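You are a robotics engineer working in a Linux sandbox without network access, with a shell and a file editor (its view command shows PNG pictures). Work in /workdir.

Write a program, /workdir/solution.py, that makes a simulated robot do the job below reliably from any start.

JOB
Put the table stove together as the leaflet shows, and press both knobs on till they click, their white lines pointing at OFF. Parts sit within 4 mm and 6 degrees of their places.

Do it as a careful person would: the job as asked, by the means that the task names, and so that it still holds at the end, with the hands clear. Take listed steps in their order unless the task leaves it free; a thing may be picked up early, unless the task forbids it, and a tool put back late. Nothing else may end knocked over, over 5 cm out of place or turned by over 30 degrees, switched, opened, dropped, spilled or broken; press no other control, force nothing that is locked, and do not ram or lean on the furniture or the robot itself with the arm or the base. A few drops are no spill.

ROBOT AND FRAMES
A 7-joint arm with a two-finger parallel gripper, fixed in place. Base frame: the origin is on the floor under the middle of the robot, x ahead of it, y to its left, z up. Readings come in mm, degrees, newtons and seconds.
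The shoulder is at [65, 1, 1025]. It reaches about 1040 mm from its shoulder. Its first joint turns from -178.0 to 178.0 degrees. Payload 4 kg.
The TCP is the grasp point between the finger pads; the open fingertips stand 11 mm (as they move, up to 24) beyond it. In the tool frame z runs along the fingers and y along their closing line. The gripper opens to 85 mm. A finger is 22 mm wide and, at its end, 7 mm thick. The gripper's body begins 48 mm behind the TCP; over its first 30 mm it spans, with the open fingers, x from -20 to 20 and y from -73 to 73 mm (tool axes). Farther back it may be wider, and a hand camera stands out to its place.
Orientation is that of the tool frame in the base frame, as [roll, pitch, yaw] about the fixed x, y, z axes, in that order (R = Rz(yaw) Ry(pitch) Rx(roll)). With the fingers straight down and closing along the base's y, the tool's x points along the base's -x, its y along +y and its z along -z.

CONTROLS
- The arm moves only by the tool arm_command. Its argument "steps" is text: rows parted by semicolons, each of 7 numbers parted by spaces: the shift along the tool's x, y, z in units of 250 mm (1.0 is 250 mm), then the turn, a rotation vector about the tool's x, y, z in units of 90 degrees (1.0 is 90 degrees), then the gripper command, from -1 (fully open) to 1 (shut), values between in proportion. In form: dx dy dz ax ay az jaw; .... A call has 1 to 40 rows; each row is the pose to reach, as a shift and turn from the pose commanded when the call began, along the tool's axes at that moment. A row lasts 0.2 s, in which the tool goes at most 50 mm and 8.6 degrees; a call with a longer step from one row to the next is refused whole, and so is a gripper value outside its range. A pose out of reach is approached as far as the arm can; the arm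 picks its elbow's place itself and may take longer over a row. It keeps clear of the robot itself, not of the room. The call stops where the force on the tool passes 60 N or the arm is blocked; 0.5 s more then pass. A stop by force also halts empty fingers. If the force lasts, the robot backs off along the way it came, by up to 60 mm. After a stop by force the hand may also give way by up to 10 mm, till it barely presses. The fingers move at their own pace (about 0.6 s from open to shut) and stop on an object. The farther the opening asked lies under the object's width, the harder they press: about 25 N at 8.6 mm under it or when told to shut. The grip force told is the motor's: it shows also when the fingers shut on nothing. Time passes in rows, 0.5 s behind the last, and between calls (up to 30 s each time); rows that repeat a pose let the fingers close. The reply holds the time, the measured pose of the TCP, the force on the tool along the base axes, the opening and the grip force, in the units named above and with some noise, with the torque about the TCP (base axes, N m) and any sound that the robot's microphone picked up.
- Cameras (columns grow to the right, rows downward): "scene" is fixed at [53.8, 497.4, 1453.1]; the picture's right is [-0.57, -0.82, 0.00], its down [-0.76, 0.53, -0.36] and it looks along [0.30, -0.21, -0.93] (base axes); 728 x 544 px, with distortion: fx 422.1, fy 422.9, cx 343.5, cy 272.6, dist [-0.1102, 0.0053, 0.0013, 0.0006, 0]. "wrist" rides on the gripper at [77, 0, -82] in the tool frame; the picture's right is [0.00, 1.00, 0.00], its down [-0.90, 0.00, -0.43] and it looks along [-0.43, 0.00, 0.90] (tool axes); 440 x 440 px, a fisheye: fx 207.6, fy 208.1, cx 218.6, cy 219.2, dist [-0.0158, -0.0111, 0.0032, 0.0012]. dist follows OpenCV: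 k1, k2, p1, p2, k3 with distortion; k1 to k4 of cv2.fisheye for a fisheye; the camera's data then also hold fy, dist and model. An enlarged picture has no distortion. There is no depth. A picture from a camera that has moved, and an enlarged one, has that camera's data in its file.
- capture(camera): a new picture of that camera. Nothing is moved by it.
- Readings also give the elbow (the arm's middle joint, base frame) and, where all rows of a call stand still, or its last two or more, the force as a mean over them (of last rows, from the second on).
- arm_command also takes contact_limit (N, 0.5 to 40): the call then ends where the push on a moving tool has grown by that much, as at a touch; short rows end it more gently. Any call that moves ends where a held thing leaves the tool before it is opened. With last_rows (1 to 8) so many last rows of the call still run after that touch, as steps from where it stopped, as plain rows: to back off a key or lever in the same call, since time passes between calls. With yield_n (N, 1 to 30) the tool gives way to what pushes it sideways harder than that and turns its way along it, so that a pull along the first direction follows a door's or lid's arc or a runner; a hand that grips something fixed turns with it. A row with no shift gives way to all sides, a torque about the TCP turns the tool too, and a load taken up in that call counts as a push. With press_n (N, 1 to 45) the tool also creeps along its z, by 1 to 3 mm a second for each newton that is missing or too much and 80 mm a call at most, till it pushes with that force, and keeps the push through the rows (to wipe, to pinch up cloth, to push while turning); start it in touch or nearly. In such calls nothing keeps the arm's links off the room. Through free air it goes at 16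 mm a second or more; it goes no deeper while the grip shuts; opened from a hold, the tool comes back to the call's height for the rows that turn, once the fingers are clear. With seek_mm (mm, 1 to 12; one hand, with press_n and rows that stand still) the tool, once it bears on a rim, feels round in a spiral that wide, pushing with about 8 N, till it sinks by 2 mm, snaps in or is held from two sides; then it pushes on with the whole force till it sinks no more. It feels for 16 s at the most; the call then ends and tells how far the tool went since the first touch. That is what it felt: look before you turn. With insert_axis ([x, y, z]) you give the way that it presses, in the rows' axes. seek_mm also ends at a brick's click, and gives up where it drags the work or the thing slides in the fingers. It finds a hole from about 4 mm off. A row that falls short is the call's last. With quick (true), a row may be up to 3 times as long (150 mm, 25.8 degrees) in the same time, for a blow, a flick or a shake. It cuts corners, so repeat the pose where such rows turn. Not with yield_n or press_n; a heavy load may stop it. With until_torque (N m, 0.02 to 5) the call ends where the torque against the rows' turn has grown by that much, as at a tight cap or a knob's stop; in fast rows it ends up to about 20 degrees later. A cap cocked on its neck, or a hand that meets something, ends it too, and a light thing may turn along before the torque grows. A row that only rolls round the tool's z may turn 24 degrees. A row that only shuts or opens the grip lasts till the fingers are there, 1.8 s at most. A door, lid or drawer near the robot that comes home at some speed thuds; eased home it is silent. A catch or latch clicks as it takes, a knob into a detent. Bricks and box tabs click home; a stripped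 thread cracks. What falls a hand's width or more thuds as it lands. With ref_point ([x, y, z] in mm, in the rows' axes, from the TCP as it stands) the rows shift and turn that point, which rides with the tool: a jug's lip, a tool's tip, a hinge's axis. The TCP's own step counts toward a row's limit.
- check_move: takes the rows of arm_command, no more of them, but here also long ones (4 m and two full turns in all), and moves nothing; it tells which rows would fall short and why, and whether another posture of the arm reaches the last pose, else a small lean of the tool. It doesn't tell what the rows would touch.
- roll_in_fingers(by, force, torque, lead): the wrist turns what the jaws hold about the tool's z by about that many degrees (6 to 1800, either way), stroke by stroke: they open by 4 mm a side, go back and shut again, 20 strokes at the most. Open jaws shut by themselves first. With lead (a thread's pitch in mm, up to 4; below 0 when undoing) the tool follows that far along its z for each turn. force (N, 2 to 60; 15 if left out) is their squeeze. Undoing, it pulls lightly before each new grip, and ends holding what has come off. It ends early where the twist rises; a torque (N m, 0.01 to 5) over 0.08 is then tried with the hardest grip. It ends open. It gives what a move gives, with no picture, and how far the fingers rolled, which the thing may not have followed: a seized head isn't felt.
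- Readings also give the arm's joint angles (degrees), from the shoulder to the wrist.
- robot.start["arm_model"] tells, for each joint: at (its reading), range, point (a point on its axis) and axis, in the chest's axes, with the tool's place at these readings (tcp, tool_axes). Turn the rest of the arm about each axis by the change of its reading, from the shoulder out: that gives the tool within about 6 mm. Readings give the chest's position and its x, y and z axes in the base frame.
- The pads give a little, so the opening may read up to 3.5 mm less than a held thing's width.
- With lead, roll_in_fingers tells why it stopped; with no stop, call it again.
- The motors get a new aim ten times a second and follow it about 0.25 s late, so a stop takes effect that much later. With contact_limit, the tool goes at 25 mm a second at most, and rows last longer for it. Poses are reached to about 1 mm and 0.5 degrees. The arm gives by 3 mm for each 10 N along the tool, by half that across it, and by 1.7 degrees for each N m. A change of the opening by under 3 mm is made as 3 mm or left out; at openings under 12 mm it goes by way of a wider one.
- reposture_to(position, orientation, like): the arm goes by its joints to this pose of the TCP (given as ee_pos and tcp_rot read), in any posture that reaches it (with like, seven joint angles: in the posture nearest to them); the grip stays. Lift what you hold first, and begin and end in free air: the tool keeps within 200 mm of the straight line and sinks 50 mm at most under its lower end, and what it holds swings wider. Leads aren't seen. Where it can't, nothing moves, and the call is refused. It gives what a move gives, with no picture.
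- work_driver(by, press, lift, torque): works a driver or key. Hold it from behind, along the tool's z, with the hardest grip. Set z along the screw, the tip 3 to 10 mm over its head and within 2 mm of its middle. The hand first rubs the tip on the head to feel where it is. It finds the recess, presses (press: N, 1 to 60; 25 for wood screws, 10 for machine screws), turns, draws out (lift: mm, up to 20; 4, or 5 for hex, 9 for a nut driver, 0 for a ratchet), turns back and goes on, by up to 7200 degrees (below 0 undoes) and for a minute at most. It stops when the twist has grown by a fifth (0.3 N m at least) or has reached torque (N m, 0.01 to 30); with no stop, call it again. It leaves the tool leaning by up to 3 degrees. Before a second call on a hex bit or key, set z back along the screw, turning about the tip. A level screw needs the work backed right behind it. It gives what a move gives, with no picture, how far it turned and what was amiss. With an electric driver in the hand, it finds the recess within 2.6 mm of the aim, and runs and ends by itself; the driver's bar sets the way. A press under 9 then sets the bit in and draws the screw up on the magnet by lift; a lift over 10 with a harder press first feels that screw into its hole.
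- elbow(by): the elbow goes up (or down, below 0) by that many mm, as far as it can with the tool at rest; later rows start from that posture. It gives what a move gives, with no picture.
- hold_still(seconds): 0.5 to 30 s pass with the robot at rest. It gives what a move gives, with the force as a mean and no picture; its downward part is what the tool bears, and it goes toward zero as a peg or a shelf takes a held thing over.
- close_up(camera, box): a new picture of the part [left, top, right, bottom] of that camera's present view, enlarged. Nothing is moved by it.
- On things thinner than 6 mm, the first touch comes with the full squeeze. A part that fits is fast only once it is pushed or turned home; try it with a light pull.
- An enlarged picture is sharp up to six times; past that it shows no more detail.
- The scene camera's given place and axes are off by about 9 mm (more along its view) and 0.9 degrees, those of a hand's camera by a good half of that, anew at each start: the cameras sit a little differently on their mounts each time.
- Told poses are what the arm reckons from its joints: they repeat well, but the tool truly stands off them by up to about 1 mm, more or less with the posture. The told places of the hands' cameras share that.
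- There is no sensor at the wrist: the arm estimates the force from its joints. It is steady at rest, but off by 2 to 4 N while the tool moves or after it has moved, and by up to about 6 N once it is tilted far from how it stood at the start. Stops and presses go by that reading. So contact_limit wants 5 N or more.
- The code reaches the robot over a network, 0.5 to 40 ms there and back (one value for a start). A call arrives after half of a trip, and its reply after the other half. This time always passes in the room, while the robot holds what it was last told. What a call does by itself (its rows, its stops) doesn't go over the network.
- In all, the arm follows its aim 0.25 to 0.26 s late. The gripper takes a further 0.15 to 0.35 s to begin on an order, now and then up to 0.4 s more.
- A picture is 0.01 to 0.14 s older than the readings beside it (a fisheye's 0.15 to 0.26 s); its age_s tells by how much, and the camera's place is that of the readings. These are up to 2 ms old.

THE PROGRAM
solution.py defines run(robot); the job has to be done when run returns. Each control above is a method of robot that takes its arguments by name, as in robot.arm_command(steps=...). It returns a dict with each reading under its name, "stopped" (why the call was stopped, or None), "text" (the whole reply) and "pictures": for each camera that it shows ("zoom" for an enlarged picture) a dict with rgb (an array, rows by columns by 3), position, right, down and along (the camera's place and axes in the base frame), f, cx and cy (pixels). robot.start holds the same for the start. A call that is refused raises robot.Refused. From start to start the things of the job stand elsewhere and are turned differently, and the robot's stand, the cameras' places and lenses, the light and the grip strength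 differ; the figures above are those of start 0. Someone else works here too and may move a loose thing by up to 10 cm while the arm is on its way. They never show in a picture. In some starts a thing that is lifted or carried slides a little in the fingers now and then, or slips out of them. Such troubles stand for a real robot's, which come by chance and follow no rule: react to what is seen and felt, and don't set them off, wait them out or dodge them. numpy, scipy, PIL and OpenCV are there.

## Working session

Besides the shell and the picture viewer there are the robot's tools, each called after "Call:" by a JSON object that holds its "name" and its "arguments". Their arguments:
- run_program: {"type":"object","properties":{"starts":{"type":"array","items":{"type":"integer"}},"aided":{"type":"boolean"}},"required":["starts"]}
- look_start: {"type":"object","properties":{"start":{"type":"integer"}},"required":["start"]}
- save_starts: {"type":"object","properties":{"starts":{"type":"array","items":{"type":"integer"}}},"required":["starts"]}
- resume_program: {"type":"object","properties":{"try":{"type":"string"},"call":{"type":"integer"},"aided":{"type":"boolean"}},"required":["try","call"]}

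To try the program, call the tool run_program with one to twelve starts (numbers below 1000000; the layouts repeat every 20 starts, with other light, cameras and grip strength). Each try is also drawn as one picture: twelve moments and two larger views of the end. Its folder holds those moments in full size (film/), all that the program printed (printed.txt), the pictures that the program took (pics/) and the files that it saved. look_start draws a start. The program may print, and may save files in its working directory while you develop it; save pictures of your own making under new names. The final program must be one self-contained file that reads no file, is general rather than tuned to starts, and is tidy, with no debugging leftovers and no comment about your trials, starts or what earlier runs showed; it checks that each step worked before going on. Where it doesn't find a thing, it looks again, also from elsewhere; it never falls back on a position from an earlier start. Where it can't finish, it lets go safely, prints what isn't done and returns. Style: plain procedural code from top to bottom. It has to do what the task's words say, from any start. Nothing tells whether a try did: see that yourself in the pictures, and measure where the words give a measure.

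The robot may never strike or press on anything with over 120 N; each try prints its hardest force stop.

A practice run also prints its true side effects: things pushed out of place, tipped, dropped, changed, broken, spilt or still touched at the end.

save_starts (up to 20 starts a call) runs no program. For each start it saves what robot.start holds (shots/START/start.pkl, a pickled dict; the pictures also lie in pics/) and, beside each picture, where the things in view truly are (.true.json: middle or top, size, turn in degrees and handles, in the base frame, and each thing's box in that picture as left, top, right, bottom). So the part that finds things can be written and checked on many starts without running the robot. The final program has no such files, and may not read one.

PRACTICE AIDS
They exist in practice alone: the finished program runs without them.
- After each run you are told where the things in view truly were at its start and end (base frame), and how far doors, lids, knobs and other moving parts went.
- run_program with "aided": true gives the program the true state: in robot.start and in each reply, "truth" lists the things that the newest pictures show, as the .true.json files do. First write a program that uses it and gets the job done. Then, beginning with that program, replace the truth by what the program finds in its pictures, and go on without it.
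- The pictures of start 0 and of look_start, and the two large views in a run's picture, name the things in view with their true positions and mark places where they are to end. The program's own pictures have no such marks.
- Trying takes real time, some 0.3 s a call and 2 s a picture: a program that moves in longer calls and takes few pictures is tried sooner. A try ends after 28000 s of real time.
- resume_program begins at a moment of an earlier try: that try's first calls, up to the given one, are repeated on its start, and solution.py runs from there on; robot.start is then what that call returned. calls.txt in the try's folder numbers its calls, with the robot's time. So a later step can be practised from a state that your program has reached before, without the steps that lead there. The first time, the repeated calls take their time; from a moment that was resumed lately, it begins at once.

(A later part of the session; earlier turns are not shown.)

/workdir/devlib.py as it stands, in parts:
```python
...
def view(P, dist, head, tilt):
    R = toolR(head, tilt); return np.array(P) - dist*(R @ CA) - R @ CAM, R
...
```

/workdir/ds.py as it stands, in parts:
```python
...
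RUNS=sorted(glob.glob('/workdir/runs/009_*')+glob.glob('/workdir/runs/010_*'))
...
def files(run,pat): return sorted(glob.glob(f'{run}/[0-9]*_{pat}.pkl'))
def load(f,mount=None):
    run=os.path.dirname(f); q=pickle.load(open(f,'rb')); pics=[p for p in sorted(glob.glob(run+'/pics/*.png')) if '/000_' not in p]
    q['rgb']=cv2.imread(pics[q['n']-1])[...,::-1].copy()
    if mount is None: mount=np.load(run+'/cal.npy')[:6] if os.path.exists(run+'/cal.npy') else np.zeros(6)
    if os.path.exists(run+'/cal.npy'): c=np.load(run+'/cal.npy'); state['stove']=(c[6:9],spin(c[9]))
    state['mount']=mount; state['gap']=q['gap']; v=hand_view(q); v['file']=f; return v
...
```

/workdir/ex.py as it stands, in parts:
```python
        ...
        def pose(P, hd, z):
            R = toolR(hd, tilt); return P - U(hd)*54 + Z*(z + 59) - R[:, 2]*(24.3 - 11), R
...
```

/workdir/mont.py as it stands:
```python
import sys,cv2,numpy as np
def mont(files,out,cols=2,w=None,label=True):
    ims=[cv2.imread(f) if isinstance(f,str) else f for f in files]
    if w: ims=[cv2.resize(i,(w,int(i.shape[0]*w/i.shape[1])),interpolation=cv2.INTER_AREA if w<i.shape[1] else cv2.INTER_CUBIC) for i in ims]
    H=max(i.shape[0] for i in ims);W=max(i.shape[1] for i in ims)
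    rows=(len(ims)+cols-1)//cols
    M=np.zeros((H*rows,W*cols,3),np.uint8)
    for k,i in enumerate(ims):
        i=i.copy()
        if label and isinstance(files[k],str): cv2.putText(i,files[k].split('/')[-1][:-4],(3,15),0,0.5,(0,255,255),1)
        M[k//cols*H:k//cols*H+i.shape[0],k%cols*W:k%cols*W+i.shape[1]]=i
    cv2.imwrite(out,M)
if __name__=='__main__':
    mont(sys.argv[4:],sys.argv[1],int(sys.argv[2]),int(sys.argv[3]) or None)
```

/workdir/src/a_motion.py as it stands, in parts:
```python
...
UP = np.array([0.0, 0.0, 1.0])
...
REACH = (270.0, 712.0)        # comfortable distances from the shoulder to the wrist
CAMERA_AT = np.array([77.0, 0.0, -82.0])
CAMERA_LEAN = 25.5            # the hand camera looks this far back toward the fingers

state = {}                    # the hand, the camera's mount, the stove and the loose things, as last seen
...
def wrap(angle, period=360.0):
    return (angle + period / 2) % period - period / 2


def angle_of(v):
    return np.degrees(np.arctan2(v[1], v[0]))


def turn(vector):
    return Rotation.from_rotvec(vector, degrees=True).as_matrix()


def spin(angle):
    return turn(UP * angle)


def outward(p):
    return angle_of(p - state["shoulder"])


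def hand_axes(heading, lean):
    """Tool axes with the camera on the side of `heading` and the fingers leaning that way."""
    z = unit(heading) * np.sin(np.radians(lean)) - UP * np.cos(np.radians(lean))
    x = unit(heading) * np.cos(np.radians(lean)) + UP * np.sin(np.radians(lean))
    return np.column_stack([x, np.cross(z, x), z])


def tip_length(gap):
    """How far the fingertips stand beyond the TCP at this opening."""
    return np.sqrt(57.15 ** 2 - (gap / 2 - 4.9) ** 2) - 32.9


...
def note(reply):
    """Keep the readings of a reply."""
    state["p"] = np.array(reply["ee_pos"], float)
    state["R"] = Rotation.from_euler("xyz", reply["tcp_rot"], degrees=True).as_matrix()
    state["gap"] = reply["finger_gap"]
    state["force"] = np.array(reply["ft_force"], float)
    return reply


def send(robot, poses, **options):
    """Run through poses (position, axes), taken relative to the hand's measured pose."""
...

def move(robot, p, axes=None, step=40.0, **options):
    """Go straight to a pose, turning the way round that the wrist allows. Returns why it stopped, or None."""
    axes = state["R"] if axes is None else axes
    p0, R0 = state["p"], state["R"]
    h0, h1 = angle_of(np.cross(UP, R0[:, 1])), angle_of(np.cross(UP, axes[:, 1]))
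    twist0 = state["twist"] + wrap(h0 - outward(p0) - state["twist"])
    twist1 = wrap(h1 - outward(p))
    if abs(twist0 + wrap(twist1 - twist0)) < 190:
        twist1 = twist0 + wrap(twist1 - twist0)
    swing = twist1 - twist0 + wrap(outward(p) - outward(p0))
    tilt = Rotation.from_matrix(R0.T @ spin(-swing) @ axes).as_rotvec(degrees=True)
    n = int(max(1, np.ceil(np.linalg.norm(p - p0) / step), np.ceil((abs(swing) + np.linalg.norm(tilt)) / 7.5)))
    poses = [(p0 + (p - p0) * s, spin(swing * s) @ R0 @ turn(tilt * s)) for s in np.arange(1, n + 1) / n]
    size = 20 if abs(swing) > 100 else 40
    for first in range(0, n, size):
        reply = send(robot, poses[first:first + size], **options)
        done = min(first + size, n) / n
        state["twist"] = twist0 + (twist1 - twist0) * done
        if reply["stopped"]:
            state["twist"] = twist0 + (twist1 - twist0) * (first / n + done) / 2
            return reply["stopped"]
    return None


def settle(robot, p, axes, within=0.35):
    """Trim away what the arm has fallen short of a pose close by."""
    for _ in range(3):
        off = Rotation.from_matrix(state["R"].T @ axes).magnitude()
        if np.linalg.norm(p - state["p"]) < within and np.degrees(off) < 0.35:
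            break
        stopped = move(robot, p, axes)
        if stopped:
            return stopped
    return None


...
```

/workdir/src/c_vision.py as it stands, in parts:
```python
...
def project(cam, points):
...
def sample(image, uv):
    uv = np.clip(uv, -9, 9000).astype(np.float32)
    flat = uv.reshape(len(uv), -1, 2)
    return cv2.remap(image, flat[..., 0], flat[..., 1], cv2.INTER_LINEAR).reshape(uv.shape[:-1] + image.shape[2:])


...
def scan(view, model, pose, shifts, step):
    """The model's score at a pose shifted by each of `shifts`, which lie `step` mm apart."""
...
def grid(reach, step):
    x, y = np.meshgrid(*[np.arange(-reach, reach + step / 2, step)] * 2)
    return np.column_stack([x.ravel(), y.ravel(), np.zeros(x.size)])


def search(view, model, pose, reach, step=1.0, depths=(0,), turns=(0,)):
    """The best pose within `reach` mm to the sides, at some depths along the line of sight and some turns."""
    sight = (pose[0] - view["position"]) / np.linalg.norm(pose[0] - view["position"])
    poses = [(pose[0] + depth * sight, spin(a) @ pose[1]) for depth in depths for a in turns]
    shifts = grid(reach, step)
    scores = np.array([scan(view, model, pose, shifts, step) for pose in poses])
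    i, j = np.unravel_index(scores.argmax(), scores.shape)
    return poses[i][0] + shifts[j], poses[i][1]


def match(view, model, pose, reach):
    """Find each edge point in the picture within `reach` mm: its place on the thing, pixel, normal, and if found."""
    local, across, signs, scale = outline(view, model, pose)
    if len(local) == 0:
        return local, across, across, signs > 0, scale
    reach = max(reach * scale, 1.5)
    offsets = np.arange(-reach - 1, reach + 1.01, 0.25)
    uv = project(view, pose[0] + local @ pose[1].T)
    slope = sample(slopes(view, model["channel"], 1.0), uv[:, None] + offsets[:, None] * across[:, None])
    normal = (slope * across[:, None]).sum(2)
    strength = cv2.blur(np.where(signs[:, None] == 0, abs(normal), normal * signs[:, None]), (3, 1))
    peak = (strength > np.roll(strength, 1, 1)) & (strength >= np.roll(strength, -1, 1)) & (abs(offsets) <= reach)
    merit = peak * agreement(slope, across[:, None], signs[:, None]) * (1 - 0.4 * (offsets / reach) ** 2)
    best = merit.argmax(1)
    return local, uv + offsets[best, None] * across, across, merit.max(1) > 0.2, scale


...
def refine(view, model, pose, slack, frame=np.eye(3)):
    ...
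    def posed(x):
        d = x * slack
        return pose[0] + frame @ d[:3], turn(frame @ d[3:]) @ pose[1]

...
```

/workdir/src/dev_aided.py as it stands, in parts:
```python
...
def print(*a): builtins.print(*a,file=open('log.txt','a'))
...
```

View /workdir/v/m.png

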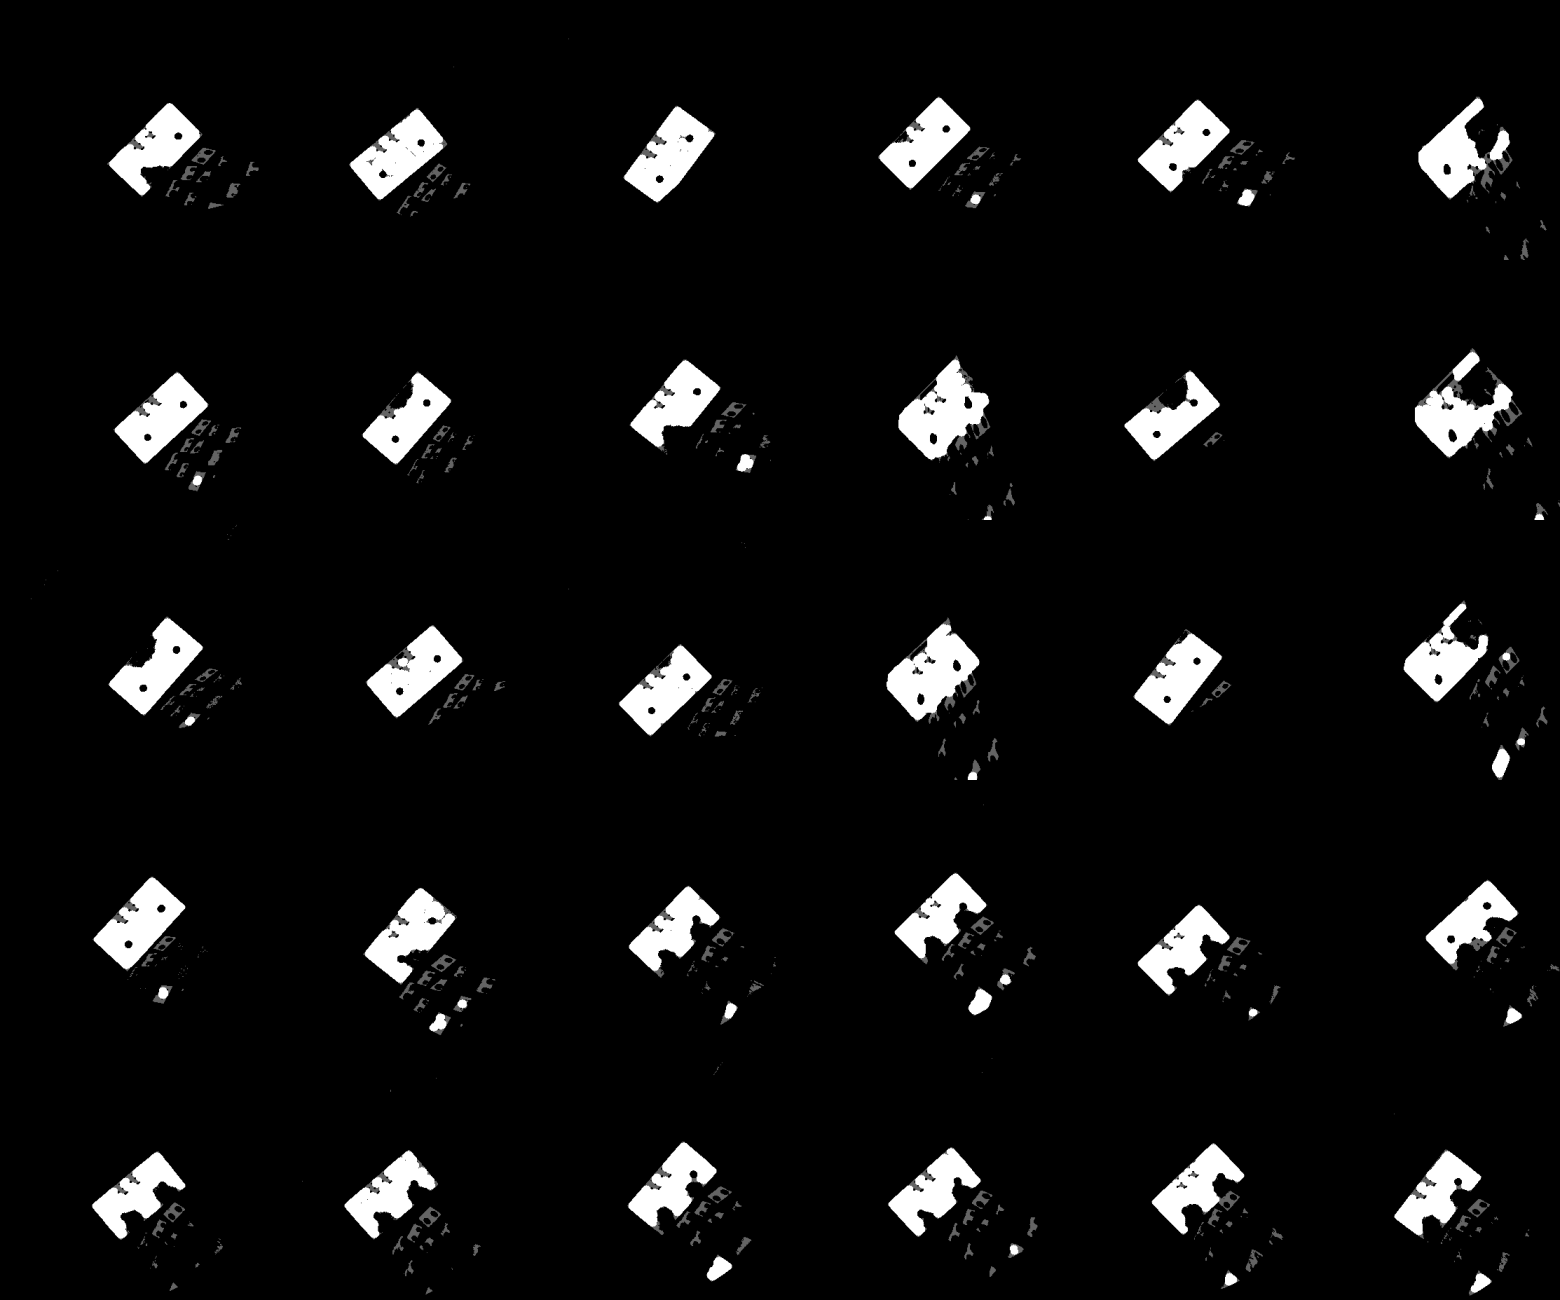

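```bash
cd /workdir && python3 - <<'E'
s=open('src/a_motion.py').read()
s=s.replace('''CAMERA_AT = np.array([77.0, 0.0, -82.0])
CAMERA_LEAN = 25.5            # the hand camera looks this far back toward the fingers
''','')
s=s.replace('''    state["force"] = np.array(reply["ft_force"], float)
''','''    state["force"] = np.array(reply["ft_force"], float)
    state["wrist"] = reply["joint angles"][-1]
''')
i=s.index('def move('); j=s.index('def settle(')
s=s[:i]+'''def move(robot, p, axes=None, step=40.0, **options):
    """Go straight to a pose, turning the way round that the wrist allows. Returns why it stopped, or None."""
    axes = state["R"] if axes is None else axes
    for _ in range(8):
        p0, R0 = state["p"], state["R"]
        twist0 = state["wrist"] + wrap(heading_of(R0) - outward(p0) - state["wrist"])
        twist1 = twist0 + wrap(heading_of(axes) - outward(p) - twist0)
        if abs(twist1) > max(186, abs(twist0) + 8):
            twist1 = wrap(twist1)
        swing = twist1 - twist0 + wrap(outward(p) - outward(p0))
        tilt = Rotation.from_matrix(R0.T @ spin(-swing) @ axes).as_rotvec(degrees=True)
        n = int(max(1, np.ceil(np.linalg.norm(p - p0) / step), np.ceil((abs(swing) + np.linalg.norm(tilt)) / 7.5)))
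        poses = [(p0 + (p - p0) * s, spin(swing * s) @ R0 @ turn(tilt * s)) for s in np.arange(1, n + 1) / n]
        rows = 20 if abs(swing) > 120 else 40
        stopped = send(robot, poses[:rows], **options)["stopped"]
        if stopped or n <= rows:
            return stopped
    return "the hand does not get there"


'''+s[j:]
s=s.replace('''def tip_length''','''def heading_of(axes):
    return angle_of(np.cross(UP, axes[:, 1]))


def tip_length''')
s=s.replace('''def outward(p):''','''def level(axes):
    """The same axes, set upright by the shortest turn."""
    return turn(np.degrees(np.cross(axes[:, 2], UP))) @ axes


def outward(p):''')
s+='''

def rest(robot):
    note(robot.hold_still(seconds=0.5))
'''
open('src/a_motion.py','w').write(s)

s=open('src/c_vision.py').read()
i=s.index('def search('); j=s.index('def match(')
s=s[:i]+'''def best_of(view, model, poses, shifts, step):
    """The best of some poses, each shifted in every given way."""
    scores = np.array([scan(view, model, pose, shifts, step) for pose in poses]) - 0.002 * np.linalg.norm(shifts, axis=1)
    i, j = np.unravel_index(scores.argmax(), scores.shape)
    return poses[i][0] + shifts[j], poses[i][1]


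def search(view, model, pose, reach, step=1.0, depths=(0,), turns=(0,)):
    """The best pose within `reach` mm to the sides, at some depths along the line of sight and some turns."""
    sight = (pose[0] - view["position"]) / np.linalg.norm(pose[0] - view["position"])
    poses = [(pose[0] + depth * sight, spin(a) @ pose[1]) for depth in depths for a in turns]
    return best_of(view, model, poses, grid(reach, step), step)


'''+s[j:]
s=s.replace("        d = x * slack\n","        d = x * np.array(slack)\n")
open('src/c_vision.py','w').write(s)
E
python3 - <<'E'
import sys; sys.path.insert(0,'/workdir')
from ds import *
run=RUNS[2]; v=load(files(run,'survey')[0]); print(heading_of(hand_axes(30,20)),heading_of(hand_axes(-170,-10)))
# inlet position
for run in RUNS[:16]:
    v=load(files(run,'tile')[2]); st=state['stove']
    if abs(wrap(angle_of(st[1][:,0])+45))>30: continue
    G=grid(60,1)+[280,40,-35]; P=st[0]+G@st[1].T; im=sample(v['rgb'],project(v,P).reshape(121,121,2)).reshape(-1,3).astype(float)+5
    m=(im[:,1]>1.6*im[:,2]); print(run[-7:],G[m].mean(0) if m.any() else None,m.sum())
E
```

```text
29.999999999999993 -170.0
_start0 None 0
start11 None 0
start14 None 0
_start1 None 0
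start10 [326.71   6.4  -35.  ] 42
start12 None 0
start13 None 0
start15 [334.44  44.67 -35.  ] 9
start16 None 0
start17 [337.    80.67 -35.  ] 3
_start2 None 0
_start3 None 0
_start6 None 0
_start7 None 0
_start8 None 0
```

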